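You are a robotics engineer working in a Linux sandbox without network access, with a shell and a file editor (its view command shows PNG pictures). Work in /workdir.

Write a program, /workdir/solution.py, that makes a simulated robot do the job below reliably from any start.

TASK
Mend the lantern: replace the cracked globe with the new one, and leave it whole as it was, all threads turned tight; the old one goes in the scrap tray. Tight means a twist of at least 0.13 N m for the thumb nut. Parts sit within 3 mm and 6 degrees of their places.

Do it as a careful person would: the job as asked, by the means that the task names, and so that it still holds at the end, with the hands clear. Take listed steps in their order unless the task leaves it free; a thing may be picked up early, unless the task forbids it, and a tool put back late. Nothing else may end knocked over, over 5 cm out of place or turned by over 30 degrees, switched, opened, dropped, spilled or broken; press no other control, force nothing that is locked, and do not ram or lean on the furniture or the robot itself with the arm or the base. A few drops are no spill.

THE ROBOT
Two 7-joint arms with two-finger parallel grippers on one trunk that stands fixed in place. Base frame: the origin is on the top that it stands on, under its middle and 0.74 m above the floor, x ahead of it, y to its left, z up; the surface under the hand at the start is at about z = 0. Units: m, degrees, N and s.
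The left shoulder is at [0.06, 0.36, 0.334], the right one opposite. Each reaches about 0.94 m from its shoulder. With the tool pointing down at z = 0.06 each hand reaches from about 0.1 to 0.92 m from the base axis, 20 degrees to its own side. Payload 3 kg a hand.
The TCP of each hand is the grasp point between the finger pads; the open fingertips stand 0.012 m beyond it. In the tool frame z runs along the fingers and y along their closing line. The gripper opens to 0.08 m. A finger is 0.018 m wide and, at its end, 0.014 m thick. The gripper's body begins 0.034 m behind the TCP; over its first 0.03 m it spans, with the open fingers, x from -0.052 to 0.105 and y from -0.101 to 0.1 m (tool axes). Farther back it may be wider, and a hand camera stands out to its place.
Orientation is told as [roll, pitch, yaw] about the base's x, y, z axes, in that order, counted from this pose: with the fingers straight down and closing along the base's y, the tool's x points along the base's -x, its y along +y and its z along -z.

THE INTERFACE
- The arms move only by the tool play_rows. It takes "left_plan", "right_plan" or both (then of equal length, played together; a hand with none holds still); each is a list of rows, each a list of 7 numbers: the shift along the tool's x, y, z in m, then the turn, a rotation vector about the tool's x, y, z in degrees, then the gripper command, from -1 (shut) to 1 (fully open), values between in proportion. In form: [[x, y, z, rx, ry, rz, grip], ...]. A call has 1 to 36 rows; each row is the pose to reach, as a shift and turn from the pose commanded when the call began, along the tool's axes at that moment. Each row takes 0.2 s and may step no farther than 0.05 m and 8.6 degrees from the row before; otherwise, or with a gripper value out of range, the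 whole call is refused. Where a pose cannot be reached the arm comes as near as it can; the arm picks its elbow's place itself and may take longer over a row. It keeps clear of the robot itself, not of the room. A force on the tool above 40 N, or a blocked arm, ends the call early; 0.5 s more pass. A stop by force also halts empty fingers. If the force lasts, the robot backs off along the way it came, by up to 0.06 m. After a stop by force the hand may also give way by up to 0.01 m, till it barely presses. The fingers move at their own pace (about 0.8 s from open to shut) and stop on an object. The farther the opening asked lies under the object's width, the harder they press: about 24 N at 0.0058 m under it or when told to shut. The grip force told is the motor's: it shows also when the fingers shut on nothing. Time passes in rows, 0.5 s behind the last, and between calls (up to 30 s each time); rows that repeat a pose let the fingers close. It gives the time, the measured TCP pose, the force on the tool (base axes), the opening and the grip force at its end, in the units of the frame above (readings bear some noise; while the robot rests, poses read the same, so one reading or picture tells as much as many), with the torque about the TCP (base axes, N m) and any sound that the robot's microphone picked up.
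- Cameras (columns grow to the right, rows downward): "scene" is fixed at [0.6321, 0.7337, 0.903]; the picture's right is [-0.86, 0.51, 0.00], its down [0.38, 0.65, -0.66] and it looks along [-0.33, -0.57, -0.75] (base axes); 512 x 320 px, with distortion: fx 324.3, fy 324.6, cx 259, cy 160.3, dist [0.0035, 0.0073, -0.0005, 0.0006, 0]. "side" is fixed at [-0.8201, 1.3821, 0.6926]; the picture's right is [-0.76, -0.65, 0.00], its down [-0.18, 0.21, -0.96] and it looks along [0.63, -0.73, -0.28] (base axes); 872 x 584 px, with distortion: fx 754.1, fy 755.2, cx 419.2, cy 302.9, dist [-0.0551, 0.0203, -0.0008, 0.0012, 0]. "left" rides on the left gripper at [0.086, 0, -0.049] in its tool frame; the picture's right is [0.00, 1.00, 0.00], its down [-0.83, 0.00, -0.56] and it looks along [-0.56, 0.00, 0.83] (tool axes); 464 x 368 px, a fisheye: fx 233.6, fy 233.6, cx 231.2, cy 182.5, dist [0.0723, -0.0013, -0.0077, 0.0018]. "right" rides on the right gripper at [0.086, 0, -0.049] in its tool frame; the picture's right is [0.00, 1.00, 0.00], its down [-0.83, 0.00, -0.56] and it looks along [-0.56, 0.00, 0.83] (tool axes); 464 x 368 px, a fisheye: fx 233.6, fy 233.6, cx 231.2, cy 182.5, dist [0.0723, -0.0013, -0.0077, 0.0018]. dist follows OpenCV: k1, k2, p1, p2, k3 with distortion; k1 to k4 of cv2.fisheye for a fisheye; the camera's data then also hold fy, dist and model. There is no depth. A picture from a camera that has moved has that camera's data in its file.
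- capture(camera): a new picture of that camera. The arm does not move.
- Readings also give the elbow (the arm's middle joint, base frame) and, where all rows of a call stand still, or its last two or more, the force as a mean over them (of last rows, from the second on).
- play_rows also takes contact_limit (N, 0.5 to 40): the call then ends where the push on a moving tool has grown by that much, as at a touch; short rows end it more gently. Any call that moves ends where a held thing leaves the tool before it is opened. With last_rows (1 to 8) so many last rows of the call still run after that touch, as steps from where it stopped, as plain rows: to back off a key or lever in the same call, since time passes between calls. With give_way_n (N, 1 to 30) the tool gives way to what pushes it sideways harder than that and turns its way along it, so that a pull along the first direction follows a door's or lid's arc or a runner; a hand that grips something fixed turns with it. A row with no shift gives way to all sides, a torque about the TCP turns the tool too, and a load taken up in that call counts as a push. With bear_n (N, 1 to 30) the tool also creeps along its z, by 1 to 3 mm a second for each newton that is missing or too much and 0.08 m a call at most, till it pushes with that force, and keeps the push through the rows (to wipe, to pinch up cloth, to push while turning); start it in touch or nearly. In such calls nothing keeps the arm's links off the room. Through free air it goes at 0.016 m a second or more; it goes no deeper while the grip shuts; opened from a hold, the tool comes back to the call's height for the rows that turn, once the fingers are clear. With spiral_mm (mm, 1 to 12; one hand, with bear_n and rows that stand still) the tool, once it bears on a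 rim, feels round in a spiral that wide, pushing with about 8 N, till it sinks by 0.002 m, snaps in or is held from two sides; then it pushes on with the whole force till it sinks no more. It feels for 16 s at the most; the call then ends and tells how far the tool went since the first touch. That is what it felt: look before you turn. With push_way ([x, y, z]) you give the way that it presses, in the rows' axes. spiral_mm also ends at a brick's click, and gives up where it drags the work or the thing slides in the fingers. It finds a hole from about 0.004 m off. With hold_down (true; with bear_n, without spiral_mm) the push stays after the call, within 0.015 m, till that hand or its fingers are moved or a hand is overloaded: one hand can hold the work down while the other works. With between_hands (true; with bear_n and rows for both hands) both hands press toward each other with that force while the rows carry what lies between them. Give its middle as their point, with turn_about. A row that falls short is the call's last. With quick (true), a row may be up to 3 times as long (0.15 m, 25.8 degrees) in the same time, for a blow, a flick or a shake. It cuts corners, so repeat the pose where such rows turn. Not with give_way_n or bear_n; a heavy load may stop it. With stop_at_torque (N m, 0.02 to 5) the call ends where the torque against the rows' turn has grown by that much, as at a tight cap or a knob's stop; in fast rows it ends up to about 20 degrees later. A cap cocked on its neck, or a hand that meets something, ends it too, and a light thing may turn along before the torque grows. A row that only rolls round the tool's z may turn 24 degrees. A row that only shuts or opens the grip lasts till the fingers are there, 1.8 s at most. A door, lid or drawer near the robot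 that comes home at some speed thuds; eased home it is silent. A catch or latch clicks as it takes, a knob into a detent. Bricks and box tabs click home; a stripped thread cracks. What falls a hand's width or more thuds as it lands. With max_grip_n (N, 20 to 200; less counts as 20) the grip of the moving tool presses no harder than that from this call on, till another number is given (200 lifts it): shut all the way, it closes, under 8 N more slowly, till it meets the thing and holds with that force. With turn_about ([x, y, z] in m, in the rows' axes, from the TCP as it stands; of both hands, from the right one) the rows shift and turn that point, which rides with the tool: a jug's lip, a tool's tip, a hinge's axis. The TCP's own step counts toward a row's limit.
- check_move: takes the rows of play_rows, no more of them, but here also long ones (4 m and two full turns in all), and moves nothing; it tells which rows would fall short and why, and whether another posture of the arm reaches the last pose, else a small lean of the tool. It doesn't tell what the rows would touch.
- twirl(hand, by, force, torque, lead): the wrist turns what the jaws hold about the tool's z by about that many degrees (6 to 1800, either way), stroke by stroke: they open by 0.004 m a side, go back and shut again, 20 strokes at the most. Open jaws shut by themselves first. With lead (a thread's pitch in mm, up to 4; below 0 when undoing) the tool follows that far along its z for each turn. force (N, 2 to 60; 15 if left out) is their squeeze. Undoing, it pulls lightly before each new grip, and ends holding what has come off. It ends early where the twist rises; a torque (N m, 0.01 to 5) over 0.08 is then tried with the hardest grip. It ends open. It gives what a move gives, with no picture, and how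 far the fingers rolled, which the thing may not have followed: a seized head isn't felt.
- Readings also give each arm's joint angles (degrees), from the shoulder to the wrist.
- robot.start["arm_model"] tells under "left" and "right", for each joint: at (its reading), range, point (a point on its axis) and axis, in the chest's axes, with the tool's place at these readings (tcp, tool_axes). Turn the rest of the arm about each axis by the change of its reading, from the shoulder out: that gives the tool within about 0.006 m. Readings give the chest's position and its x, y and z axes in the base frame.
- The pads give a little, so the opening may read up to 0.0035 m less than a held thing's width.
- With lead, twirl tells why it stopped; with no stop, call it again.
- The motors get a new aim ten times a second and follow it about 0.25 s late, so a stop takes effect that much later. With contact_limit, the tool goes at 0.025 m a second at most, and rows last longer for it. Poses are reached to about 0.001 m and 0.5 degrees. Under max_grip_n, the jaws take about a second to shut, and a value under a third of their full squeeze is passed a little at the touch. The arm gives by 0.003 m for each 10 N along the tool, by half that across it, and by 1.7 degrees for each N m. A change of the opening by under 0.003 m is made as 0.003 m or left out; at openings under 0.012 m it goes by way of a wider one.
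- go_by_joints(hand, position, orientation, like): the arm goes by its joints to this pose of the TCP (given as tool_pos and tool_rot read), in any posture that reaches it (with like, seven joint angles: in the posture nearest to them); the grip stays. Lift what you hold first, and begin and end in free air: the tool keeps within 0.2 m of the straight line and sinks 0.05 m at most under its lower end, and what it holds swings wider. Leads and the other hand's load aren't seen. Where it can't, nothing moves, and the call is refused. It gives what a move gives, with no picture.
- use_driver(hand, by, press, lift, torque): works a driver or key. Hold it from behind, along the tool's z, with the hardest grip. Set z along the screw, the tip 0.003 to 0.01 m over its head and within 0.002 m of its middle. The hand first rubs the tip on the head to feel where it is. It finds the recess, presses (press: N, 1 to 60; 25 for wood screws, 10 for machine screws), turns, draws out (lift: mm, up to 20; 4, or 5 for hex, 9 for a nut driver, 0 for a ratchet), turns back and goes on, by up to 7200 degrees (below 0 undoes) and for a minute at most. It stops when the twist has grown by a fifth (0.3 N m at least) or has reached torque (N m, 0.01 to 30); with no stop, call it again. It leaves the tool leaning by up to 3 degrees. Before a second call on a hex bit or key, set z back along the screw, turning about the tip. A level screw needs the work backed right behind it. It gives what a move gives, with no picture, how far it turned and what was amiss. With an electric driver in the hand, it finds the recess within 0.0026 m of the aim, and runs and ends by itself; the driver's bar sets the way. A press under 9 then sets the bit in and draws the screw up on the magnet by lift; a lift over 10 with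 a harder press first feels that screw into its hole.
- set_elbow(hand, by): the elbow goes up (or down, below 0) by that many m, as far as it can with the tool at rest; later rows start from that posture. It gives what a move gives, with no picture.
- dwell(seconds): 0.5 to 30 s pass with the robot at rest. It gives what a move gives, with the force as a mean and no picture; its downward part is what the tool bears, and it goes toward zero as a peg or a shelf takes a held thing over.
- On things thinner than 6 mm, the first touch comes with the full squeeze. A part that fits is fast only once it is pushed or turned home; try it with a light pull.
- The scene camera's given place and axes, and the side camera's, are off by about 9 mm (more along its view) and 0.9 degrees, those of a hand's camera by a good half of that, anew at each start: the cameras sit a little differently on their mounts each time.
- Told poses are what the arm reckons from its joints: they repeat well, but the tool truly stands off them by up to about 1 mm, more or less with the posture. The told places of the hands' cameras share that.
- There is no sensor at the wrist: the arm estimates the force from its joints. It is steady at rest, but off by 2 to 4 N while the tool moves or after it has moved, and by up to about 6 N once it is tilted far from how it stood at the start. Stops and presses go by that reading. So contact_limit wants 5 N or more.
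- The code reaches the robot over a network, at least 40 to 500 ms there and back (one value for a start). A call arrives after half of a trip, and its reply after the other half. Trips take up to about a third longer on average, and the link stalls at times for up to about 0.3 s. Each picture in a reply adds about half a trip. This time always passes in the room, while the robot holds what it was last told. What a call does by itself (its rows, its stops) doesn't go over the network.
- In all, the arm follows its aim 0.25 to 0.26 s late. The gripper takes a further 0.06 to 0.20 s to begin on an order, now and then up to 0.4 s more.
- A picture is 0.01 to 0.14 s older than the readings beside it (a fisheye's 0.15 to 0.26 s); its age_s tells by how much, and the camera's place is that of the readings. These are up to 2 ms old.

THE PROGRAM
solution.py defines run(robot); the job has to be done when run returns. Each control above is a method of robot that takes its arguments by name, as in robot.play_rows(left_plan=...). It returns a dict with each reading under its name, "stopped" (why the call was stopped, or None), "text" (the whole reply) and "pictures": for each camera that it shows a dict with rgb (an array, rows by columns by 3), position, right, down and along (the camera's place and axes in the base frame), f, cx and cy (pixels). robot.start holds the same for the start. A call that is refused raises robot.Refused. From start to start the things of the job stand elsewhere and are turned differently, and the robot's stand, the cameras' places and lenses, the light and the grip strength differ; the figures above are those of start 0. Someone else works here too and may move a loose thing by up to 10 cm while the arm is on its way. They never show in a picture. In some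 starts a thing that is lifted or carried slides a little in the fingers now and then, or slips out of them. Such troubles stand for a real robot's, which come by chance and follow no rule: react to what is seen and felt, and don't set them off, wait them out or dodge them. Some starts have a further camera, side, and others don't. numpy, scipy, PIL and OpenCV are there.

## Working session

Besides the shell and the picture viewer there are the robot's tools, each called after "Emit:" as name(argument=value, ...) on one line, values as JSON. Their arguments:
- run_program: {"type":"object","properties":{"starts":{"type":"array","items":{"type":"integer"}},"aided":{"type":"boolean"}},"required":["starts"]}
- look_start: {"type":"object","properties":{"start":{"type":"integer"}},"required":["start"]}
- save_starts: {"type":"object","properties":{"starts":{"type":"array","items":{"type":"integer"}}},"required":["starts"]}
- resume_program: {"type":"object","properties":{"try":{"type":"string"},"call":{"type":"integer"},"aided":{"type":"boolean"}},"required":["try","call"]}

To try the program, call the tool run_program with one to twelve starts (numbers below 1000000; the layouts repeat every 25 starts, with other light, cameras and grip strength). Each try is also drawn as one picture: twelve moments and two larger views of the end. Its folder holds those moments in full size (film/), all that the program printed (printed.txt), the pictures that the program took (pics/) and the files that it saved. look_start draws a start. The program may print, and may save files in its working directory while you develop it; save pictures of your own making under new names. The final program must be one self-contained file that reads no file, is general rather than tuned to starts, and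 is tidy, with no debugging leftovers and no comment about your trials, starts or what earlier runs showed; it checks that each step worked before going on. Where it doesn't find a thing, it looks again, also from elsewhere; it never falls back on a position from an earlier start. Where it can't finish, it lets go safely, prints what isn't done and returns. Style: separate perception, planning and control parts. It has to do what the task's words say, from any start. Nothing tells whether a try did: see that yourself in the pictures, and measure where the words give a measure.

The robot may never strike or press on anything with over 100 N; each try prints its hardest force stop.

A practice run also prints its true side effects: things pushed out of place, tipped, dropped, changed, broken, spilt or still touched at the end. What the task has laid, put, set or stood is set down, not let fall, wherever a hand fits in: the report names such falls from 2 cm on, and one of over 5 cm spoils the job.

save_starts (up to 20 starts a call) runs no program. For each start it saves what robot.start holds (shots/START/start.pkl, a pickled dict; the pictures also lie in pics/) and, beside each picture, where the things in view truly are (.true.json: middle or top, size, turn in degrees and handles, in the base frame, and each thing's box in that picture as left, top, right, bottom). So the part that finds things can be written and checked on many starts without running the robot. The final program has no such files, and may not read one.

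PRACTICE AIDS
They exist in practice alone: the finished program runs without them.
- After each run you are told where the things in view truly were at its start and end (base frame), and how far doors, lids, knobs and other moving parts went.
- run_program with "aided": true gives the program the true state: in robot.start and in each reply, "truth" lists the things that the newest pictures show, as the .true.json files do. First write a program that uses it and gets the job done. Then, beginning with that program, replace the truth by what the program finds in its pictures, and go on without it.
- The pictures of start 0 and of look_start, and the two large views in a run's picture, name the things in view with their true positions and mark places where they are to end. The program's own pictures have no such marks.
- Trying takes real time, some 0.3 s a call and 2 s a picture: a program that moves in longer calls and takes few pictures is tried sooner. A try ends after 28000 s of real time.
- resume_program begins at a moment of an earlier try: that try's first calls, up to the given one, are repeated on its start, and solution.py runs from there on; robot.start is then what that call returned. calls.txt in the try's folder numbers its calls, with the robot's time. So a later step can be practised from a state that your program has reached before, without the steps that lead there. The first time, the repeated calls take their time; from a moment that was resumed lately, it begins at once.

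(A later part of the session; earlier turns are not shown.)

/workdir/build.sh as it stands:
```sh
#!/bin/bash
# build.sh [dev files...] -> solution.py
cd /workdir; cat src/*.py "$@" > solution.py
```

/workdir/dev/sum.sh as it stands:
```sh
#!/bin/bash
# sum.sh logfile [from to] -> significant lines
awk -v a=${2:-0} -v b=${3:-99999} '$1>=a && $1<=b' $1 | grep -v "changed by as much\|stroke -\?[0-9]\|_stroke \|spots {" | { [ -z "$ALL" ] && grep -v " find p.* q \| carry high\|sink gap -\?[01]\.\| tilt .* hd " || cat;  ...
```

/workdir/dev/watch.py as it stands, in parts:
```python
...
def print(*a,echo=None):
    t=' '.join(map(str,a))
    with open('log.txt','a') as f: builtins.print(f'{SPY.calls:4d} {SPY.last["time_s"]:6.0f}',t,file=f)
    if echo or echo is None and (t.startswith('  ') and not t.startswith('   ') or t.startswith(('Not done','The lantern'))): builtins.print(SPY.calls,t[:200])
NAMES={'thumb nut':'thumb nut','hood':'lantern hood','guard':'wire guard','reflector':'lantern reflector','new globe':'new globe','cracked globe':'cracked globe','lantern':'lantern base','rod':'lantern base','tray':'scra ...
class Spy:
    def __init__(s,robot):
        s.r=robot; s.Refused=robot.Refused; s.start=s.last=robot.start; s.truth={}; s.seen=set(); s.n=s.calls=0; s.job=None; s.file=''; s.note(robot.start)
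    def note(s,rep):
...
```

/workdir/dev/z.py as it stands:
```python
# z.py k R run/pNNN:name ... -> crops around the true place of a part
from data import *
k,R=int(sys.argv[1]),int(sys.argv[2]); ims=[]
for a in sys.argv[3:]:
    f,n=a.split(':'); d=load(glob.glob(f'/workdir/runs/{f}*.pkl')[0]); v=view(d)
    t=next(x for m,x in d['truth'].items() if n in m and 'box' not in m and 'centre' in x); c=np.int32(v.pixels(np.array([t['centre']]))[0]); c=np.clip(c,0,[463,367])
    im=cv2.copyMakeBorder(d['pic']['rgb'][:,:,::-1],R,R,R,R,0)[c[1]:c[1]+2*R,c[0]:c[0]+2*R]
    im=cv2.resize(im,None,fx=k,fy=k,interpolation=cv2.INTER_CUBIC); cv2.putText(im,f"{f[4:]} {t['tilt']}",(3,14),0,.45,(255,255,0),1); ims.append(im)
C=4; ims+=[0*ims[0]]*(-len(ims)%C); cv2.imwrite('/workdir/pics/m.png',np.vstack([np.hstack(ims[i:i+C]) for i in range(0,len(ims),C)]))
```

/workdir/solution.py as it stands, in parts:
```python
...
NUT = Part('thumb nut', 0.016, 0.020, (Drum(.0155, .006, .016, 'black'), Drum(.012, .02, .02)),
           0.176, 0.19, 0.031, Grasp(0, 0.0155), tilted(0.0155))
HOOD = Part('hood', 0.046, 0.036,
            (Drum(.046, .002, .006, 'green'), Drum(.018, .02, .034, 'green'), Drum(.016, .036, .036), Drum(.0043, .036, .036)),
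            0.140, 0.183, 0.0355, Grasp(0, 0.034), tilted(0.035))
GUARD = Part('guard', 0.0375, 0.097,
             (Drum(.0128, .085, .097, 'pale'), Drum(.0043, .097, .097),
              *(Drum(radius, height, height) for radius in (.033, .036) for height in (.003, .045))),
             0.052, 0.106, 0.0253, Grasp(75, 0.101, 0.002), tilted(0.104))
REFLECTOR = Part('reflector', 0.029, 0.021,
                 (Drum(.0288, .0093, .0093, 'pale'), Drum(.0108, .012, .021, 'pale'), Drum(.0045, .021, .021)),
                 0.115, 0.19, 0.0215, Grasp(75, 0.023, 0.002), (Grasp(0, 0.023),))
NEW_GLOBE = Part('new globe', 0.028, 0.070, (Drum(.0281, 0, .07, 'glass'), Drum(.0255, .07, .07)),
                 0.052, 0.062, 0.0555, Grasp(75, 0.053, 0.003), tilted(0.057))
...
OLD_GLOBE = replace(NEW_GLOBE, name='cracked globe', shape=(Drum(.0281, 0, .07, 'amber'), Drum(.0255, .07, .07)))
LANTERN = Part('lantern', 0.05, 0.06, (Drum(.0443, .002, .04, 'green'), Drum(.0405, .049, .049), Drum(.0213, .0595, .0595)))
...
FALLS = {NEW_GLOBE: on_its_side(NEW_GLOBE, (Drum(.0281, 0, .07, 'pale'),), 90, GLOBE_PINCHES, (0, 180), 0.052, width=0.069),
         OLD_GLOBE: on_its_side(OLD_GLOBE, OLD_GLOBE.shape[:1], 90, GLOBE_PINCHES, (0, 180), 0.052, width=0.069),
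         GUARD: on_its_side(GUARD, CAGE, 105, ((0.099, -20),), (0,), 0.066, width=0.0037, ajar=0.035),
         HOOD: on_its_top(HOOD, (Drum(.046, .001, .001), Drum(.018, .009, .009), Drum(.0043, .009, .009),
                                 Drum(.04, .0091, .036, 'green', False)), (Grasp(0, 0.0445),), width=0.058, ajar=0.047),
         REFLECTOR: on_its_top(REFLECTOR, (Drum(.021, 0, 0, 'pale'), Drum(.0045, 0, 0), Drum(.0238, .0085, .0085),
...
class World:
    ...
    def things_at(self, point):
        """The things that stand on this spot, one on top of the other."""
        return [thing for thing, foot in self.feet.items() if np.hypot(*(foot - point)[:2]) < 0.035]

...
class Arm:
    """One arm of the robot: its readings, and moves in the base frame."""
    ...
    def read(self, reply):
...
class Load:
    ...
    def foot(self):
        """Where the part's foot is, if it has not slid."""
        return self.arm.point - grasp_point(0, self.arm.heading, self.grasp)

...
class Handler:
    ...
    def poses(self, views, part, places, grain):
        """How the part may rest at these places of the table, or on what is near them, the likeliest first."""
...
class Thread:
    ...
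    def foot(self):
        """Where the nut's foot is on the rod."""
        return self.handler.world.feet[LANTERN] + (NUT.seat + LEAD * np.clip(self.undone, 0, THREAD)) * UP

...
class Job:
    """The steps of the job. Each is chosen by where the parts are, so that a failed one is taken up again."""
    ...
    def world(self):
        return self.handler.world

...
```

Emit:
resume_program(try="033_start6", call=368, aided=true)

```text
start 6: the program ran to its end; ended at 925 s after 181 calls; force stops 0; side effects: lamp globe old was dropped, not set down; lamp guard was dropped, not set down; lamp hood was dropped, not set down; picture: runs/051_start6/film.png
truly, at the start (base frame, m): lantern base middle [0.259, 0.14, 0.095], turned -81.0 degrees; new globe middle [0.084, 0.205, 0.035], turned -97.0 degrees; lantern reflector middle [0.259, 0.142, 0.126], turned -81.0 degrees; wire guard middle [0.259, 0.142, 0.101], turned -81.0 degrees; lantern hood middle [0.259, 0.142, 0.158], turned -81.0 degrees; thumb nut middle [0.259, 0.142, 0.186], turned -81.0 degrees; cracked globe middle [0.259, 0.142, 0.087], turned -81.0 degrees; lamp scrap top [0.194, -0.16, 0.004], turned -72.0 degrees; leaflet middle [0.437, 0.549, 0.133], turned -80.0 degrees; spare globes box middle [0.6, 0.0, 0.045], turned -89.0 degrees
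truly, at the end (base frame, m): lantern base middle [0.268, 0.153, 0.095], turned -56.0 degrees; new globe middle [0.421, 0.119, 0.035], turned -98.0 degrees; lantern reflector middle [0.245, -0.237, 0.076], turned -46.0 degrees; wire guard middle [0.478, -0.151, 0.048], turned 69.0 degrees; lantern hood middle [0.178, 0.086, 0.018], turned -57.0 degrees; thumb nut middle [0.518, 0.062, 0.016], turned -3.0 degrees; cracked globe middle [0.244, -0.239, 0.035], turned -45.0 degrees; lamp scrap top [0.193, -0.157, 0.004], turned -71.0 degrees
81   there is no way to move the new globe
165   nothing bears the guard
181 The lantern is mended.
181   END {'new globe': 0, 'cracked globe': 0, 'guard': 0, 'hood': 0, 'reflector': 8, 'thumb nut': 90}
```

```bash
cd /workdir && ALL=1 W=130 bash dev/sum.sh runs/051_start6/log.txt 50 190 | grep -v "\[truth\]" | grep -v "recovered\|fine 1 0.[0-3].*, -\?0.0\] true"; ALL=1 W=130 bash dev/sum.sh runs/050_start4/log.txt 28 84 | grep "fallen\|posture\|stop" | head -14; cd dev; python3 z.py 3 60 '050_start4/p012:new globe' '050_start4/p010:cracked' 051_start6/p017:nut 051_start6/p018:nut
```

```text
 75 703 fallen p022_l_survey thumb nut coarse 8 0.25 [0.517, 0.063, -0.0] [-67.0, -0.0] 0.25 [0.517, 0.063, -0.0] [-67.0, -0.0] tr
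 75 703 fallen p022_l_survey thumb nut coarse 8 0.22 [0.516, 0.063, 0.001] [-63.0, 180.0] 0.22 [0.516, 0.063, -0.001] [-50.0, 180.
 81 714 fallen p024_l_seek thumb nut fine 2 0.39 [0.519, 0.086, -0.0] [-39.0, -0.0] true [0.518, 0.062, 0.016] 90
 81 714 fallen p024_l_seek thumb nut fine 2 0.31 [0.519, 0.089, 0.0] [-20.0, 180.0] true [0.518, 0.062, 0.016] 90
 81 714 stand the new globe up
 81 714 there is no way to move the new globe
 81 714 stand the new globe up
 81 714 right tilt 20 hd -46.93721728558321 goal [0.42 0.06 0. ] merit 2.6
 87 733 fallen p025_r_look new globe fine 1 0.73 [0.466, 0.016, -0.0] [43.0, 90.0] true [0.466, 0.015, 0.028] 90
 90 741 fallen p026_r_look new globe fine 1 0.74 [0.467, 0.016, -0.0] [43.0, 90.0] true [0.466, 0.015, 0.028] 90
 93 747 shut new globe 69.3
 93 747 carry high False turn 60.0 goal [0.42 0.06 0. ]
 96 757 sink gap -0.2 off [0.5, 0.0, -0.2] force [-1.3 0.5 1.6]
 99 761 look for the new globe
 104 766 fallen p028_r_seek new globe fine 2 0.30 [0.422, 0.051, -0.0] [29.0, 0.0] true [0.421, 0.06, 0.028] 90
 104 766 fallen p028_r_seek new globe fine 2 0.66 [0.421, 0.061, -0.0] [103.0, 90.0] true [0.421, 0.06, 0.028] 90
 104 766 stand the guard up
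 104 766 right tilt 0 hd 189.48627733204506 goal [ 0.45 -0.15 0. ] merit 4.4
 106 776 fallen p029_r_look guard fine 1 0.45 [0.489, -0.067, 0.0] [98.0, 105.0] true [0.488, -0.068, 0.035] 105
 108 779 fallen p030_r_look guard fine 1 0.46 [0.49, -0.067, 0.001] [98.0, 106.0] true [0.488, -0.068, 0.035] 105
 114 787 shut guard 4.0
 114 787 carry high False turn 15.0 goal [ 0.45 -0.15 0. ]
 117 796 sink gap -0.3 off [0.6, -0.1, -0.3] force [-0.7 2. 0.3]
 121 801 look for the guard
 126 805 fallen p032_r_seek guard fine 2 0.15 [0.464, -0.167, -0.0] [-1.0, 0.0] true [0.448, -0.15, 0.035] 105
 126 805 fallen p032_r_seek guard fine 2 0.37 [0.448, -0.149, 0.002] [114.0, 105.0] true [0.448, -0.15, 0.035] 105
 126 805 stand the new globe up
 126 805 left tilt -23 hd 102.60346851422672 goal [0.42 0.12 0. ] merit 3.0
 134 830 fallen p033_l_look new globe fine 1 0.48 [0.42, 0.06, -0.003] [102.0, 90.0] true [0.421, 0.06, 0.028] 90
 136 833 fallen p034_l_look new globe fine 1 0.49 [0.42, 0.06, -0.002] [103.0, 91.0] true [0.421, 0.06, 0.028] 90
 141 841 shut new globe 54.8
 141 841 carry high False turn -30.0 goal [0.42 0.12 0. ]
 144 852 sink gap -0.3 off [0.8, -0.9, -0.3] force [-0.4 -0.4 1.9]
 147 856 look for the new globe
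 153 863 fallen p036_l_seek new globe fine 2 0.49 [0.42, 0.119, -0.001] [-0.0, 0.0] true [0.421, 0.119, 0.035] 0
 153 863 fallen p036_l_seek new globe fine 2 0.15 [0.423, 0.11, 0.001] [102.0, 85.0] true [0.421, 0.119, 0.035] 0
 153 863 stand the guard up
 153 863 left tilt -20 hd 113.69700499263139 goal [ 0.48 -0.15 0. ] merit 4.5
 156 870 fallen p037_l_look guard fine 1 0.35 [0.448, -0.151, 0.0] [113.0, 105.0] true [0.448, -0.15, 0.035] 105
 158 873 fallen p038_l_look guard fine 1 0.45 [0.449, -0.151, 0.001] [114.0, 106.0] true [0.448, -0.15, 0.035] 105
 162 879 shut guard 25.1
 162 879 carry high False turn -135.0 goal [ 0.48 -0.15 0. ]
 165 893 nothing bears the guard
 168 902 look for the guard
 176 912 fallen p040_l_seek guard fine 2 0.61 [0.478, -0.151, -0.001] [-16.0, 0.0] true [0.478, -0.151, 0.048] 0
 176 912 fallen p040_l_seek guard fine 2 0.20 [0.482, -0.139, 0.0] [250.0, 105.0] true [0.478, -0.151, 0.048] 0
 181 925 The lantern is mended.
 181 925 END {'new globe': 0, 'cracked globe': 0, 'guard': 0, 'hood': 0, 'reflector': 8, 'thumb nut': 90}
 45 674 fallen p012_l_seek new globe fine 2 0.24 [0.318, 0.399, 0.0] [25.0, -0.0] true [0.328, 0.395, 0.028] 90
 45 674 fallen p012_l_seek new globe fine 2 0.49 [0.328, 0.394, -0.001] [169.0, 90.0] true [0.328, 0.395, 0.028] 90
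 51 685 fallen p014_l_seek guard fine 2 0.13 [0.324, -0.079, 0.0] [2.0, 0.0] true [0.304, -0.062, 0.035] 105
 51 685 fallen p014_l_seek guard fine 2 0.41 [0.305, -0.062, 0.001] [155.0, 106.0] true [0.304, -0.062, 0.035] 105
 67 720 fallen p016_l_seek reflector fine 2 0.56 [-0.007, -0.246, 0.0] [-1.0, 0.0] true [-0.007, -0.245, 0.011] 180
 67 720 fallen p016_l_seek reflector fine 2 0.66 [-0.007, -0.246, -0.0] [2.0, 180.0] true [-0.007, -0.245, 0.011] 180
 72 732 the left arm did not get to its posture: False
 84 753 fallen p018_l_seek thumb nut fine 2 0.34 [0.216, -0.12, -0.0] [12.0, -0.0] true [0.215, -0.119, 0.01] 180
 84 753 fallen p018_l_seek thumb nut fine 2 0.34 [0.216, -0.119, -0.001] [3.0, 180.0] true [0.215, -0.119, 0.01] 180
```

View /workdir/pics/m.png

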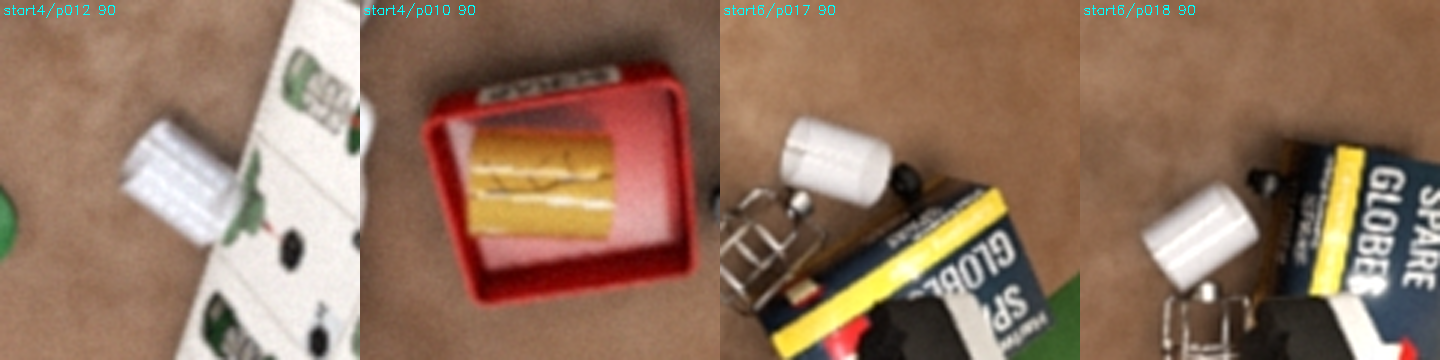

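```bash
cd /workdir; cat > dev/e63.py <<'EOF'
# practice: the whole job (less the tightening), with the fingers opened on purpose during two of the carries
def run(robot):
    global SPY
    SPY=Spy(robot); J=SPY.job=Job(SPY); H=J.handler
    rng=np.random.default_rng(int(robot.start['pictures']['scene']['rgb'].sum())+SEED)
    offs=[(GUARD,1),(HOOD,1),(OLD_GLOBE,1),(NUT,1)]; ons=[(GUARD,0),(NEW_GLOBE,0),(HOOD,0),(REFLECTOR,0),(OLD_GLOBE,0),(NUT,0)]
    todo={offs[rng.choice(4,p=[.3,.25,.3,.15])]:rng.integers(3,13),ons[rng.choice(6,p=[.27,.33,.13,.12,.08,.07])]:rng.integers(2,9)}
    play=Arm.play
    def my_play(arm,poses,**o):
        L=H.load; key=L and (L.part,int(LANTERN in H.world.things_at(L.places[0])))
        if key in todo and arm.grip==-1 and len(L.places)>1:
            if todo[key]<len(poses):
                n=todo.pop(key); n and play(arm,poses[:n],**o); print('  DROP',L.part.name,'off' if key[1] else 'on','at',L.foot().round(2),echo=True)
                arm.grip=1.; play(arm,[arm.aim]); time.sleep(1); arm.aim=arm.point,arm.aim[1]; arm.grip=-1.; play(arm,[arm.aim]); arm.stopped='the held thing left the tool'; return False
            todo[key]-=len(poses)
        return play(arm,poses,**o)
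    Arm.play=my_play
    steps=J.steps_left; J.steps_left=lambda:[s for s in steps() if not s[0].startswith('tighten')]
    try: J.run(); print('  END',{p.name[:6]:SPY.truth[NAMES[p.name]]['tilt'] for p in FALLS if SPY.truth.get(NAMES[p.name],{}).get('tilt')},echo=True)
    except Exception: print('CRASH',traceback.format_exc()[-900:],echo=True)
SEED=0
EOF
python3 - <<'EOF'
s=open('/workdir/dev/watch.py').read()
s=s.replace("""    if echo or echo is None and (t.startswith('  ') and not t.startswith('   ') or t.startswith(('Not done','The lantern'))): builtins.print(SPY.calls,t[:200])""","""    if (echo or echo is None and (t.startswith('  ') and not t.startswith('   ') or t.startswith(('Not done','The lantern')))) and t!=SPY.said: SPY.said=t; builtins.print(SPY.calls,t[:120 if t[0]=='N' else 900])""").replace("s.file=''; s.note","s.file=s.said=''; s.note")
open('/workdir/dev/watch.py','w').write(s)
EOF
./build.sh dev/watch.py dev/e63.py && python3 -c "exec(open('solution.py').read())"
```

```text
(no output)
```

Emit:
run_program(starts=[202,203,204,205,206,209,210,211,212,213,214,219], aided=true)

```text
start 202: the program ran to its end; ended at 1109 s after 576 calls; force stops 0; side effects: none; picture: runs/052_start202/film.png
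truly, at the start (base frame, m): lantern base middle [0.339, -0.225, 0.095], turned -148.0 degrees; new globe middle [0.132, -0.17, 0.035], turned -170.0 degrees; wire guard middle [0.341, -0.223, 0.101], turned -148.0 degrees; lantern hood middle [0.341, -0.223, 0.158], turned -148.0 degrees; thumb nut middle [0.341, -0.223, 0.186], turned -148.0 degrees; cracked globe middle [0.341, -0.223, 0.087], turned -148.0 degrees; lamp scrap top [0.312, -0.461, 0.004], turned 47.0 degrees; leaflet middle [0.573, -0.068, 0.133], turned -87.0 degrees; scrap tray middle [0.312, -0.461, 0.018], turned 47.0 degrees
truly, at the end (base frame, m): lantern base middle [0.338, -0.229, 0.095], turned -141.0 degrees; new globe middle [0.34, -0.228, 0.087], turned -125.0 degrees; lantern reflector middle [0.34, -0.228, 0.126], turned -127.0 degrees; wire guard middle [0.339, -0.228, 0.101], turned -110.0 degrees; lantern hood middle [0.34, -0.228, 0.158], turned -138.0 degrees; thumb nut middle [0.34, -0.23, 0.194], turned 129.0 degrees; cracked globe middle [0.311, -0.464, 0.039], turned 129.0 degrees; lamp scrap top [0.312, -0.461, 0.004], turned 47.0 degrees; line spool middle [0.26, 0.92, 0.029], turned -90.0 degrees
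225   DROP guard off at [ 0.34 -0.23  0.1 ]
227   the right hand did not get there: the held thing left the tool
381   DROP guard on at [ 0.44 -0.49  0.06]
383   the right hand did not get there: the held thing left the tool
435   there is no way to move the guard
576 The lantern is mended.
576   END {'thumb ': 21}

start 203: the program ran to its end; ended at 1495 s after 945 calls; force stops 0; side effects: none; picture: runs/052_start203/film.png
truly, at the start (base frame, m): lantern base middle [0.191, 0.163, 0.095], turned -66.0 degrees; new globe middle [0.184, 0.037, 0.035], turned 86.0 degrees; lantern reflector middle [0.189, 0.166, 0.126], turned -66.0 degrees; wire guard middle [0.189, 0.166, 0.101], turned -66.0 degrees; lantern hood middle [0.189, 0.166, 0.158], turned -66.0 degrees; thumb nut middle [0.189, 0.166, 0.186], turned -66.0 degrees; cracked globe middle [0.189, 0.166, 0.087], turned -66.0 degrees; lamp scrap top [0.143, -0.161, 0.004], turned -71.0 degrees; spare globes box middle [0.55, -0.1, 0.045], turned -89.0 degrees; leaflet middle [0.431, 0.377, 0.133], turned -78.0 degrees
truly, at the end (base frame, m): lantern base middle [0.186, 0.174, 0.095], turned -48.0 degrees; new globe middle [0.183, 0.176, 0.087], turned -2.0 degrees; lantern reflector middle [0.184, 0.176, 0.126], turned -137.0 degrees; wire guard middle [0.183, 0.176, 0.101], turned 29.0 degrees; lantern hood middle [0.184, 0.176, 0.158], turned -46.0 degrees; thumb nut middle [0.184, 0.176, 0.193], turned -144.0 degrees; cracked globe middle [0.145, -0.159, 0.039], turned -33.0 degrees; lamp scrap top [0.143, -0.161, 0.004], turned -71.0 degrees
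263   DROP guard off at [0.25 0.07 0.21]
265   the left hand did not get there: the held thing left the tool
315   there is no way to move the guard
328   DROP guard on at [0.11 0.13 0.14]
330   the right hand did not get there: the held thing left the tool
439   the guard is nowhere to be seen
563   the right arm did not get to its posture: False
565   go_by_joints was refused: it found no way there; nothing moved
578   the guard is nowhere to be seen
586   go_by_joints was refused: it found no way there; nothing moved
772   the new globe has been moved
891   the hood has been moved
945 The lantern is mended.
945   END {}

start 204: the program ran to its end; ended at 860 s after 527 calls; force stops 0; side effects: none; picture: runs/052_start204/film.png
truly, at the start (base frame, m): lantern base middle [0.154, -0.019, 0.095], turned -53.0 degrees; new globe middle [0.158, 0.135, 0.035], turned -162.0 degrees; lantern reflector middle [0.152, -0.017, 0.126], turned -53.0 degrees; wire guard middle [0.152, -0.017, 0.101], turned -53.0 degrees; lantern hood middle [0.152, -0.017, 0.158], turned -53.0 degrees; thumb nut middle [0.152, -0.017, 0.186], turned -53.0 degrees; cracked globe middle [0.152, -0.017, 0.087], turned -53.0 degrees; lamp scrap top [0.16, -0.189, 0.004], turned -113.0 degrees; spare globes box middle [0.6, -0.05, 0.045], turned -89.0 degrees; lamp cells box middle [0.6, -0.29, 0.035], turned -92.0 degrees; leaflet middle [0.475, 0.372, 0.133], turned -75.0 degrees
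truly, at the end (base frame, m): lantern base middle [0.15, -0.016, 0.095], turned -45.0 degrees; new globe middle [0.147, -0.014, 0.087], turned -161.0 degrees; lantern reflector middle [0.148, -0.014, 0.126], turned -29.0 degrees; wire guard middle [0.148, -0.015, 0.101], turned -44.0 degrees; lantern hood middle [0.148, -0.015, 0.158], turned -105.0 degrees; thumb nut middle [0.148, -0.014, 0.193], turned -169.0 degrees; cracked globe middle [0.156, -0.187, 0.039], turned -30.0 degrees; lamp scrap top [0.16, -0.189, 0.004], turned -113.0 degrees
46   DROP new globe on at [0.27 0.03 0.05]
48   the right hand did not get there: the held thing left the tool
308   DROP guard off at [ 0.15 -0.01  0.1 ]
310   the right hand did not get there: the held thing left the tool
493   the right hand did not get there: the pose is out of reach
527 The lantern is mended.
527   END {}

start 205: the program ran to its end; ended at 1125 s after 686 calls; force stops 0; side effects: none; picture: runs/052_start205/film.png
truly, at the start (base frame, m): lantern base middle [0.286, 0.316, 0.095], turned -99.0 degrees; new globe middle [0.224, 0.132, 0.035], turned 171.0 degrees; lantern reflector middle [0.286, 0.319, 0.126], turned -99.0 degrees; wire guard middle [0.286, 0.319, 0.101], turned -99.0 degrees; lantern hood middle [0.286, 0.319, 0.158], turned -99.0 degrees; thumb nut middle [0.286, 0.319, 0.186], turned -99.0 degrees; cracked globe middle [0.286, 0.319, 0.087], turned -99.0 degrees; lamp scrap top [0.194, -0.158, 0.004], turned -65.0 degrees; leaflet middle [0.524, 0.435, 0.133], turned -77.0 degrees; spare globes box middle [0.65, 0.0, 0.045], turned -89.0 degrees
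truly, at the end (base frame, m): lantern base middle [0.286, 0.315, 0.095], turned -87.0 degrees; new globe middle [0.286, 0.317, 0.087], turned -180.0 degrees; lantern reflector middle [0.286, 0.317, 0.126], turned -42.0 degrees; wire guard middle [0.286, 0.317, 0.101], turned -88.0 degrees; lantern hood middle [0.285, 0.317, 0.158], turned -27.0 degrees; thumb nut middle [0.286, 0.318, 0.193], turned 179.0 degrees; cracked globe middle [0.19, -0.157, 0.039], turned -109.0 degrees; lamp scrap top [0.194, -0.158, 0.004], turned -65.0 degrees
350   DROP cracked globe off at [0.29 0.32 0.09]
352   the left hand did not get there: the held thing left the tool
464   the left hand did not get there: stopped in row 5 (left hand): the held thing left the tool; the commanded pose is now the measured one
556   the reflector is not to be seen
584   DROP guard on at [0.12 0.21 0.05]
586   the right hand did not get there: the held thing left the tool
686 The lantern is mended.
686   END {'cracke': 180}

start 206: the program ran to its end; ended at 1804 s after 988 calls; force stops 0; side effects: none; picture: runs/052_start206/film.png
truly, at the start (base frame, m): lantern base middle [0.259, 0.14, 0.095], turned -81.0 degrees; new globe middle [0.084, 0.205, 0.035], turned -97.0 degrees; lantern reflector middle [0.259, 0.142, 0.126], turned -81.0 degrees; wire guard middle [0.259, 0.142, 0.101], turned -81.0 degrees; lantern hood middle [0.259, 0.142, 0.158], turned -81.0 degrees; thumb nut middle [0.259, 0.142, 0.186], turned -81.0 degrees; cracked globe middle [0.259, 0.142, 0.087], turned -81.0 degrees; lamp scrap top [0.194, -0.16, 0.004], turned -72.0 degrees; leaflet middle [0.437, 0.549, 0.133], turned -80.0 degrees; spare globes box middle [0.6, 0.0, 0.045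], turned -89.0 degrees; lamp cells box middle [0.6, -0.24, 0.035], turned -92.0 degrees
truly, at the end (base frame, m): lantern base middle [0.255, 0.141, 0.095], turned -59.0 degrees; new globe middle [0.253, 0.143, 0.087], turned -96.0 degrees; wire guard middle [0.253, 0.143, 0.101], turned -59.0 degrees; lantern hood middle [0.253, 0.144, 0.158], turned -46.0 degrees; thumb nut middle [0.249, 0.145, 0.194], turned 149.0 degrees; cracked globe middle [0.193, -0.161, 0.039], turned -149.0 degrees; lamp scrap top [0.194, -0.16, 0.004], turned -72.0 degrees
232   DROP hood off at [0.26 0.05 0.21]
234   the right hand did not get there: the held thing left the tool
335   DROP reflector on at [ 0.45 -0.27  0.09]
337   the left hand did not get there: the held thing left the tool
346   there is no way to move the reflector
500   the thumb nut is not to be seen
565   the thumb nut is nowhere to be seen
571   there is no way to move the thumb nut
578   the thumb nut is not to be seen
639   the thumb nut is nowhere to be seen
988 Not done: look for the thumb nut; put on the thumb nut
988   END {'thumb ': 33}

start 209: the program ran to its end; ended at 1044 s after 595 calls; force stops 0; side effects: lamp globe old was dropped, not set down; picture: runs/052_start209/film.png
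truly, at the start (base frame, m): lantern base middle [0.075, 0.148, 0.095], turned -129.0 degrees; new globe middle [0.191, 0.014, 0.035], turned -141.0 degrees; wire guard middle [0.077, 0.15, 0.101], turned -129.0 degrees; lantern hood middle [0.077, 0.15, 0.158], turned -129.0 degrees; thumb nut middle [0.077, 0.15, 0.186], turned -129.0 degrees; cracked globe middle [0.077, 0.15, 0.087], turned -129.0 degrees; lamp scrap top [0.184, -0.205, 0.004], turned -70.0 degrees; spare globes box middle [0.55, -0.05, 0.045], turned -89.0 degrees; leaflet middle [0.401, 0.332, 0.133], turned -106.0 degrees; lamp cells box middle [0.55, -0.29, 0.035], turned -92.0 degrees
truly, at the end (base frame, m): lantern base middle [0.079, 0.152, 0.095], turned -113.0 degrees; new globe middle [0.08, 0.155, 0.087], turned 69.0 degrees; lantern reflector middle [0.102, 0.076, 0.077], turned -93.0 degrees; wire guard middle [0.271, -0.061, 0.048], turned -98.0 degrees; lantern hood middle [0.388, -0.182, 0.018], turned -150.0 degrees; thumb nut middle [0.36, -0.031, 0.01], turned 48.0 degrees; cracked globe middle [0.107, 0.074, 0.035], turned -104.0 degrees; lamp scrap top [0.184, -0.205, 0.004], turned -70.0 degrees
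259   DROP cracked globe off at [0.1  0.08 0.23]
261   the right hand did not get there: the held thing left the tool
332   the fingers did not get the reflector: they are 0.055 m apart
371   the reflector is not to be seen
399   the fingers did not get the reflector: they are 0.055 m apart
428   the reflector is not to be seen
503   the fingers did not get the reflector: they are 0.055 m apart
522   the reflector is not to be seen
535   the left arm did not get to its posture: False
548   the reflector is not to be seen
595 Not done: look for the reflector; put on the reflector; put the cracked globe in the tray; put on the guard; put on the 
595   END {'reflec': 16}

start 210: the program ran to its end; ended at 1126 s after 598 calls; force stops 0; side effects: none; picture: runs/052_start210/film.png
truly, at the start (base frame, m): lantern base middle [0.179, 0.098, 0.095], turned -153.0 degrees; new globe middle [0.131, -0.081, 0.035], turned -10.0 degrees; lantern reflector middle [0.181, 0.099, 0.126], turned -153.0 degrees; wire guard middle [0.181, 0.099, 0.101], turned -153.0 degrees; lantern hood middle [0.181, 0.099, 0.158], turned -153.0 degrees; thumb nut middle [0.181, 0.099, 0.186], turned -153.0 degrees; cracked globe middle [0.181, 0.099, 0.087], turned -153.0 degrees; lamp scrap top [0.218, -0.263, 0.004], turned -127.0 degrees; leaflet middle [0.588, 0.44, 0.133], turned -82.0 degrees; lamp cells box middle [0.65, -0.34, 0.035], turned -92.0 degrees; spare globes box middle [0.65, -0.1, 0.045], turned -89.0 degrees
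truly, at the end (base frame, m): lantern base middle [0.184, 0.103, 0.095], turned -124.0 degrees; new globe middle [0.185, 0.104, 0.087], turned -26.0 degrees; lantern reflector middle [0.185, 0.104, 0.126], turned 0.0 degrees; wire guard middle [0.185, 0.104, 0.101], turned -124.0 degrees; lantern hood middle [0.185, 0.105, 0.158], turned -124.0 degrees; thumb nut middle [0.185, 0.105, 0.193], turned 87.0 degrees; cracked globe middle [0.219, -0.266, 0.039], turned -65.0 degrees; lamp scrap top [0.218, -0.263, 0.004], turned -127.0 degrees
232   DROP cracked globe off at [0.18 0.11 0.07]
234   the right hand did not get there: the held thing left the tool
303   DROP reflector on at [0.29 0.18 0.18]
305   the left hand did not get there: the held thing left the tool
314   there is no way to move the reflector
331   the fingers met something on their way to the reflector
368   the fingers did not get the reflector: they are 0.056 m apart
382   there is no way to move the reflector
393   the fingers met something on their way to the reflector
397   the reflector is not to be seen
598 The lantern is mended.
598   END {}

start 211: the program ran to its end; ended at 1034 s after 621 calls; force stops 0; side effects: none; picture: runs/052_start211/film.png
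truly, at the start (base frame, m): lantern base middle [0.325, -0.247, 0.095], turned -65.0 degrees; new globe middle [0.183, -0.146, 0.035], turned -74.0 degrees; wire guard middle [0.324, -0.244, 0.101], turned -65.0 degrees; lantern hood middle [0.324, -0.244, 0.158], turned -65.0 degrees; thumb nut middle [0.324, -0.244, 0.186], turned -65.0 degrees; cracked globe middle [0.324, -0.244, 0.087], turned -65.0 degrees; lamp scrap top [0.246, -0.45, 0.004], turned -85.0 degrees; leaflet middle [0.553, 0.024, 0.133], turned -88.0 degrees; scrap tray middle [0.246, -0.45, 0.018], turned -85.0 degrees; spare globes box middle [0.65, -0.4, 0.045], turned -89.0 degrees
truly, at the end (base frame, m): lantern base middle [0.328, -0.244, 0.095], turned -56.0 degrees; new globe middle [0.327, -0.242, 0.087], turned -34.0 degrees; lantern reflector middle [0.327, -0.242, 0.126], turned -86.0 degrees; wire guard middle [0.327, -0.242, 0.101], turned 87.0 degrees; lantern hood middle [0.327, -0.242, 0.158], turned -54.0 degrees; thumb nut middle [0.327, -0.242, 0.193], turned -165.0 degrees; cracked globe middle [0.247, -0.451, 0.039], turned -18.0 degrees; lamp scrap top [0.246, -0.451, 0.004], turned -85.0 degrees; line spool middle [0.26, 0.92, 0.029], turned -90.0 degrees
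229   DROP guard off at [ 0.29 -0.33  0.21]
231   the right hand did not get there: the held thing left the tool
301   DROP guard on at [ 0.01 -0.16  0.24]
303   the left hand did not get there: the held thing left the tool
354   there is no way to move the guard
386   the left hand did not get there: stopped in row 4 (left hand): the held thing left the tool; the commanded pose is now the measured one
404   nothing bears the guard
621 The lantern is mended.
621   END {}

start 212: the program ran to its end; ended at 786 s after 435 calls; force stops 0; side effects: none; picture: runs/052_start212/film.png
truly, at the start (base frame, m): lantern base middle [0.106, 0.137, 0.095], turned -134.0 degrees; new globe middle [0.173, -0.004, 0.035], turned 137.0 degrees; lantern reflector middle [0.108, 0.139, 0.126], turned -134.0 degrees; wire guard middle [0.108, 0.139, 0.101], turned -134.0 degrees; lantern hood middle [0.108, 0.139, 0.158], turned -134.0 degrees; thumb nut middle [0.108, 0.139, 0.186], turned -134.0 degrees; cracked globe middle [0.108, 0.139, 0.087], turned -134.0 degrees; lamp scrap top [0.16, -0.164, 0.004], turned -113.0 degrees; spare globes box middle [0.6, -0.05, 0.045], turned -89.0 degrees; leaflet middle [0.511, 0.472, 0.133], turned -95.0 degrees
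truly, at the end (base frame, m): lantern base middle [0.104, 0.147, 0.095], turned -114.0 degrees; new globe middle [0.104, 0.15, 0.087], turned 94.0 degrees; lantern reflector middle [0.105, 0.149, 0.126], turned -121.0 degrees; wire guard middle [0.105, 0.149, 0.101], turned -143.0 degrees; lantern hood middle [0.104, 0.149, 0.158], turned -118.0 degrees; thumb nut middle [0.105, 0.149, 0.193], turned 116.0 degrees; cracked globe middle [0.156, -0.165, 0.039], turned -106.0 degrees; lamp scrap top [0.16, -0.164, 0.004], turned -113.0 degrees
239   DROP cracked globe off at [0.2  0.16 0.23]
241   the left hand did not get there: the held thing left the tool
321   DROP cracked globe on at [ 0.17 -0.02  0.06]
323   the left hand did not get there: the held thing left the tool
435 The lantern is mended.
435   END {}

start 213: the program ran to its end; ended at 1045 s after 582 calls; force stops 0; side effects: none; picture: runs/052_start213/film.png
truly, at the start (base frame, m): lantern base middle [0.124, 0.085, 0.095], turned -126.0 degrees; new globe middle [0.211, 0.202, 0.035], turned -70.0 degrees; lantern reflector middle [0.126, 0.087, 0.126], turned -126.0 degrees; wire guard middle [0.126, 0.087, 0.101], turned -126.0 degrees; lantern hood middle [0.126, 0.087, 0.158], turned -126.0 degrees; thumb nut middle [0.126, 0.087, 0.186], turned -126.0 degrees; cracked globe middle [0.126, 0.087, 0.087], turned -126.0 degrees; lamp scrap top [0.17, -0.106, 0.004], turned -65.0 degrees; leaflet middle [0.409, 0.421, 0.133], turned -83.0 degrees; spare globes box middle [0.55, 0.0, 0.045], turned -89.0 degrees; lamp cells box middle [0.55, -0.24, 0.035], turned -92.0 degrees
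truly, at the end (base frame, m): lantern base middle [0.136, 0.089, 0.095], turned -106.0 degrees; new globe middle [0.137, 0.092, 0.087], turned -174.0 degrees; lantern reflector middle [0.137, 0.092, 0.126], turned -76.0 degrees; wire guard middle [0.137, 0.092, 0.101], turned 24.0 degrees; lantern hood middle [0.137, 0.092, 0.158], turned -106.0 degrees; thumb nut middle [0.137, 0.092, 0.193], turned 128.0 degrees; cracked globe middle [0.17, -0.105, 0.039], turned -59.0 degrees; lamp scrap top [0.17, -0.106, 0.004], turned -65.0 degrees
256   DROP cracked globe off at [0.14 0.09 0.09]
258   the right hand did not get there: the held thing left the tool
399   DROP guard on at [0.32 0.09 0.06]
401   the left hand did not get there: the held thing left the tool
494   nothing bears the guard
582 The lantern is mended.
582   END {}

start 214: the program ran to its end; ended at 1145 s after 659 calls; force stops 0; side effects: none; picture: runs/052_start214/film.png
truly, at the start (base frame, m): lantern base middle [0.125, 0.143, 0.095], turned -97.0 degrees; new globe middle [0.141, -0.032, 0.035], turned -145.0 degrees; lantern reflector middle [0.125, 0.146, 0.126], turned -97.0 degrees; wire guard middle [0.125, 0.146, 0.101], turned -97.0 degrees; lantern hood middle [0.125, 0.146, 0.158], turned -97.0 degrees; thumb nut middle [0.125, 0.146, 0.186], turned -97.0 degrees; cracked globe middle [0.125, 0.146, 0.087], turned -97.0 degrees; lamp scrap top [0.255, -0.236, 0.004], turned -101.0 degrees; spare globes box middle [0.6, -0.15, 0.045], turned -89.0 degrees; leaflet middle [0.444, 0.378, 0.133], turned -94.0 degrees
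truly, at the end (base frame, m): lantern base middle [0.121, 0.144, 0.095], turned -90.0 degrees; new globe middle [0.121, 0.146, 0.087], turned -167.0 degrees; wire guard middle [0.121, 0.147, 0.101], turned -90.0 degrees; lantern hood middle [0.121, 0.147, 0.158], turned -89.0 degrees; thumb nut middle [0.118, 0.149, 0.195], turned -178.0 degrees; cracked globe middle [0.252, -0.238, 0.039], turned 76.0 degrees; lamp scrap top [0.255, -0.236, 0.004], turned -101.0 degrees
216   DROP guard off at [0.12 0.15 0.13]
218   the right hand did not get there: the held thing left the tool
289   DROP new globe on at [ 0.14 -0.02  0.06]
291   the right hand did not get there: the held thing left the tool
452   the thumb nut is not to be seen
514   the thumb nut is nowhere to be seen
659 The lantern is mended.
659   END {'thumb ': 28}

start 219: the program ran to its end; ended at 958 s after 637 calls; force stops 0; side effects: none; picture: runs/052_start219/film.png
truly, at the start (base frame, m): lantern base middle [0.097, 0.191, 0.095], turned -74.0 degrees; new globe middle [0.201, 0.206, 0.035], turned -13.0 degrees; wire guard middle [0.096, 0.194, 0.101], turned -74.0 degrees; lantern hood middle [0.096, 0.194, 0.158], turned -74.0 degrees; thumb nut middle [0.096, 0.194, 0.186], turned -74.0 degrees; cracked globe middle [0.096, 0.194, 0.087], turned -74.0 degrees; lamp scrap top [0.108, -0.139, 0.004], turned -116.0 degrees; spare globes box middle [0.55, -0.05, 0.045], turned -89.0 degrees; leaflet middle [0.421, 0.51, 0.133], turned -90.0 degrees
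truly, at the end (base frame, m): lantern base middle [0.102, 0.192, 0.095], turned -64.0 degrees; new globe middle [0.1, 0.195, 0.087], turned -3.0 degrees; wire guard middle [0.1, 0.195, 0.101], turned -64.0 degrees; lantern hood middle [0.1, 0.195, 0.158], turned -64.0 degrees; thumb nut middle [0.1, 0.194, 0.193], turned -32.0 degrees; cracked globe middle [0.106, -0.137, 0.039], turned -5.0 degrees; lamp scrap top [0.108, -0.139, 0.004], turned -116.0 degrees
340   DROP thumb nut off at [0.18 0.14 0.22]
342   the right hand did not get there: the held thing left the tool
583   DROP thumb nut on at [0.39 0.21 0.03]
585   the thumb nut has slipped out of the fingers
637 The lantern is mended.
637   END {}
```

```bash
cd /workdir
for r in 052_start202 052_start206 052_start214 052_start203 044_start119 044_start115; do echo == $r; n=$(grep "put on the thumb nut" runs/$r/log.txt | head -1 | awk '{print $1}'); ALL=1 W=130 bash dev/sum.sh runs/$r/log.txt $n $((n+32)) | grep -v "carry high\|put on" | head -12; done
```

```text
== 052_start202
 550 1063 find p089_l_base lantern 6 shift [0.2, -0.1, -0.7] q 0.64 top 0.73 err [-0.6, -3.0]
 551 1065 left tilt 0 hd 60.0 goal [ 0.34 -0.23 0.18] merit 1.5
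 554 1069 find p090_l_look thumb nut 1 shift [-0.0, -1.3, 1.0] q 0.61 top 0.61 err [-0.6, -1.1]
 556 1072 find p091_l_look thumb nut 1 shift [1.4, 1.3, 2.1] q 0.76 top 0.76 err [0.9, 0.2]
 568 1095 sink gap -1.4 off [0.2, 0.1, -1.4] force [0.7 0.5 1.4]
 571 1098 [truth] p092_l_left thumb nut off [0.2, 0.1, 0.5] tilt 21
 571 1098 find p092_l_left lantern 7 shift [0.3, 0.1, 0.3] q 0.58 top 0.36 err [-0.3, -2.9]
 576 1109 The lantern is mended.
 576 1109 END {'thumb ': 21}
== 052_start206
 483 894 find p077_r_base lantern 6 shift [-0.3, 0.2, 0.9] q 0.73 top 0.79 err [-1.1, 0.5]
 484 897 right tilt 0 hd 285.0 goal [0.25 0.14 0.18] merit 3.7
 486 899 find p078_r_look thumb nut 1 shift [2.7, 1.3, 0.1] q 0.8 top 0.8 err [0.3, 0.9]
 488 901 find p079_r_look thumb nut 1 shift [0.2, -1.4, 3.0] q 0.61 top 0.61 err [0.4, -0.5]
 497 921 sink gap 0.1 off [-1.6, 1.4, 0.1] force [-3. -1.5 0.8]
 500 924 [truth] p080_r_left thumb nut off [-3.4, 0.9, 0.5] tilt 33
 500 924 find p080_r_left lantern 7 shift [0.4, -0.1, 1.6] q 0.56 top 0.21 err [-0.6, 0.4]
 500 924 the thumb nut is not to be seen
 500 924 recovered; missing ['thumb nut'] load None
 500 924 look for the thumb nut
 502 926 [truth] p081_r_seek thumb nut off [-3.8, 1.0, 0.5] tilt 33
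 505 931 [truth] p082_r_seek thumb nut off [-3.8, 1.0, 0.5] tilt 33
== 052_start214
 434 772 find p070_r_base lantern 6 shift [-0.3, 0.3, 1.1] q 0.68 top 0.73 err [-1.2, 0.8]
 435 774 right tilt 0 hd 255.0 goal [0.12 0.15 0.18] merit 4.3
 437 776 find p071_r_look thumb nut 1 shift [0.3, 1.8, 0.4] q 0.82 top 0.82 err [-0.7, 1.2]
 439 778 find p072_r_look thumb nut 1 shift [0.1, -1.6, 2.7] q 0.71 top 0.71 err [-0.6, -0.3]
 449 797 sink gap 2.9 off [-0.1, 1.0, 2.9] force [1. 2.7 0.9]
 452 799 [truth] p073_r_left thumb nut off [-1.8, 1.2, 1.5] tilt 28
 452 799 find p073_r_left lantern 7 shift [-0.4, -0.4, 1.1] q 0.56 top 0.15 err [-1.5, 0.4]
 452 799 the thumb nut is not to be seen
 452 799 recovered; missing ['thumb nut'] load None
 452 799 look for the thumb nut
 454 802 [truth] p074_r_seek thumb nut off [-1.5, 1.6, 1.5] tilt 28
 458 807 [truth] p075_r_seek thumb nut off [-1.5, 1.6, 1.5] tilt 28
== 052_start203
 917 1452 find p180_r_base lantern 6 shift [-0.1, 0.1, 0.2] q 0.74 top 0.8 err [-2.1, 0.2]
 918 1454 right tilt 0 hd 210.0 goal [0.18 0.18 0.18] merit -2.1
 921 1458 find p181_r_look thumb nut 1 shift [-1.0, -0.1, 0.7] q 0.54 top 0.54 err [-3.3, -0.1]
 923 1461 find p182_r_look thumb nut 1 shift [0.9, 0.4, 1.6] q 0.69 top 0.69 err [-2.4, 0.3]
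 935 1480 sink gap 4.9 off [0.3, -0.2, 4.9] force [0.6 0.5 0.9]
 936 1480 hold p183_r_held thumb nut [-1.0, 1.8, 1.1] lean 0.0 true ([0.8, 1.8, 0.6], 1)
 937 1480 [stop] row 3 (right hand): it sank and bears again, or is held from two sides
 937 1484 seek_hole [0.4, -1.4, -6.0] 
 938 1485 sink gap -1.1 off [0.7, -1.6, -1.1] force [0.5 0.4 1.3]
 941 1488 find p184_r_left lantern 7 shift [-0.8, -0.3, 0.4] q 0.72 top 0.63 err [-1.9, -0.1]
 945 1495 The lantern is mended.
 945 1495 END {}
== 044_start119
 570 964 find p082_r_base lantern 6 shift [0.2, -0.3, -0.6] q 0.69 top 0.73 err [1.7, 1.3]
 571 966 right tilt 0 hd 270.0 goal [0.1 0.2 0.18] merit 4.6
 575 970 find p083_r_look thumb nut 1 shift [-0.2, 1.0, 0.1] q 0.84 top 0.84 err [1.5, 1.3]
 577 973 find p084_r_look thumb nut 1 shift [-0.1, -1.1, 1.8] q 0.71 top 0.71 err [1.4, 0.2]
 585 989 sink gap 5.4 off [-0.4, 0.3, 5.4] force [ 1.9 -0.2 1.8]
 586 989 hold p085_r_held thumb nut [0.6, 1.5, 0.1] lean -0.0 true ([-0.1, -0.4, 0.1], 0)
 587 989 [stop] row 3 (right hand): it sank and bears again, or is held from two sides
 587 994 seek_hole [-0.9, -1.6, -5.3] 
 588 995 sink gap 0.1 off [-1.3, -1.2, 0.1] force [ 1.6 -0.2 0.8]
 591 998 find p086_r_left lantern 7 shift [-0.4, -0.3, 0.2] q 0.7 top 0.66 err [1.3, 1.0]
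 592 1000 tighten the thumb nut
 592 1000 right tilt 0 hd 300.0 goal False merit 5.3
== 044_start115
 504 761 find p077_r_base lantern 6 shift [0.1, 0.1, -0.8] q 0.67 top 0.73 err [0.7, -1.2]
 505 763 right tilt 0 hd 270.0 goal [0.05 0.18 0.18] merit 2.7
 509 767 find p078_r_look thumb nut 1 shift [-0.1, 1.3, 0.5] q 0.76 top 0.76 err [1.5, -1.6]
 511 769 find p079_r_look thumb nut 1 shift [-0.9, 0.2, -1.0] q 0.64 top 0.64 err [0.6, -1.4]
 519 784 sink gap -0.4 off [-0.3, -0.4, -0.4] force [-1.2 -1.3 0.5]
 522 786 find p080_r_left lantern 7 shift [-0.1, -0.5, -0.7] q 0.71 top 0.64 err [0.6, -1.7]
 523 788 tighten the thumb nut
 523 788 right tilt 0 hd 240.0 goal False merit 6.0
 526 791 find p081_r_look lantern 7 shift [0.1, -0.3, -0.3] q 0.7 top 0.67 err [0.7, -2.0]
```

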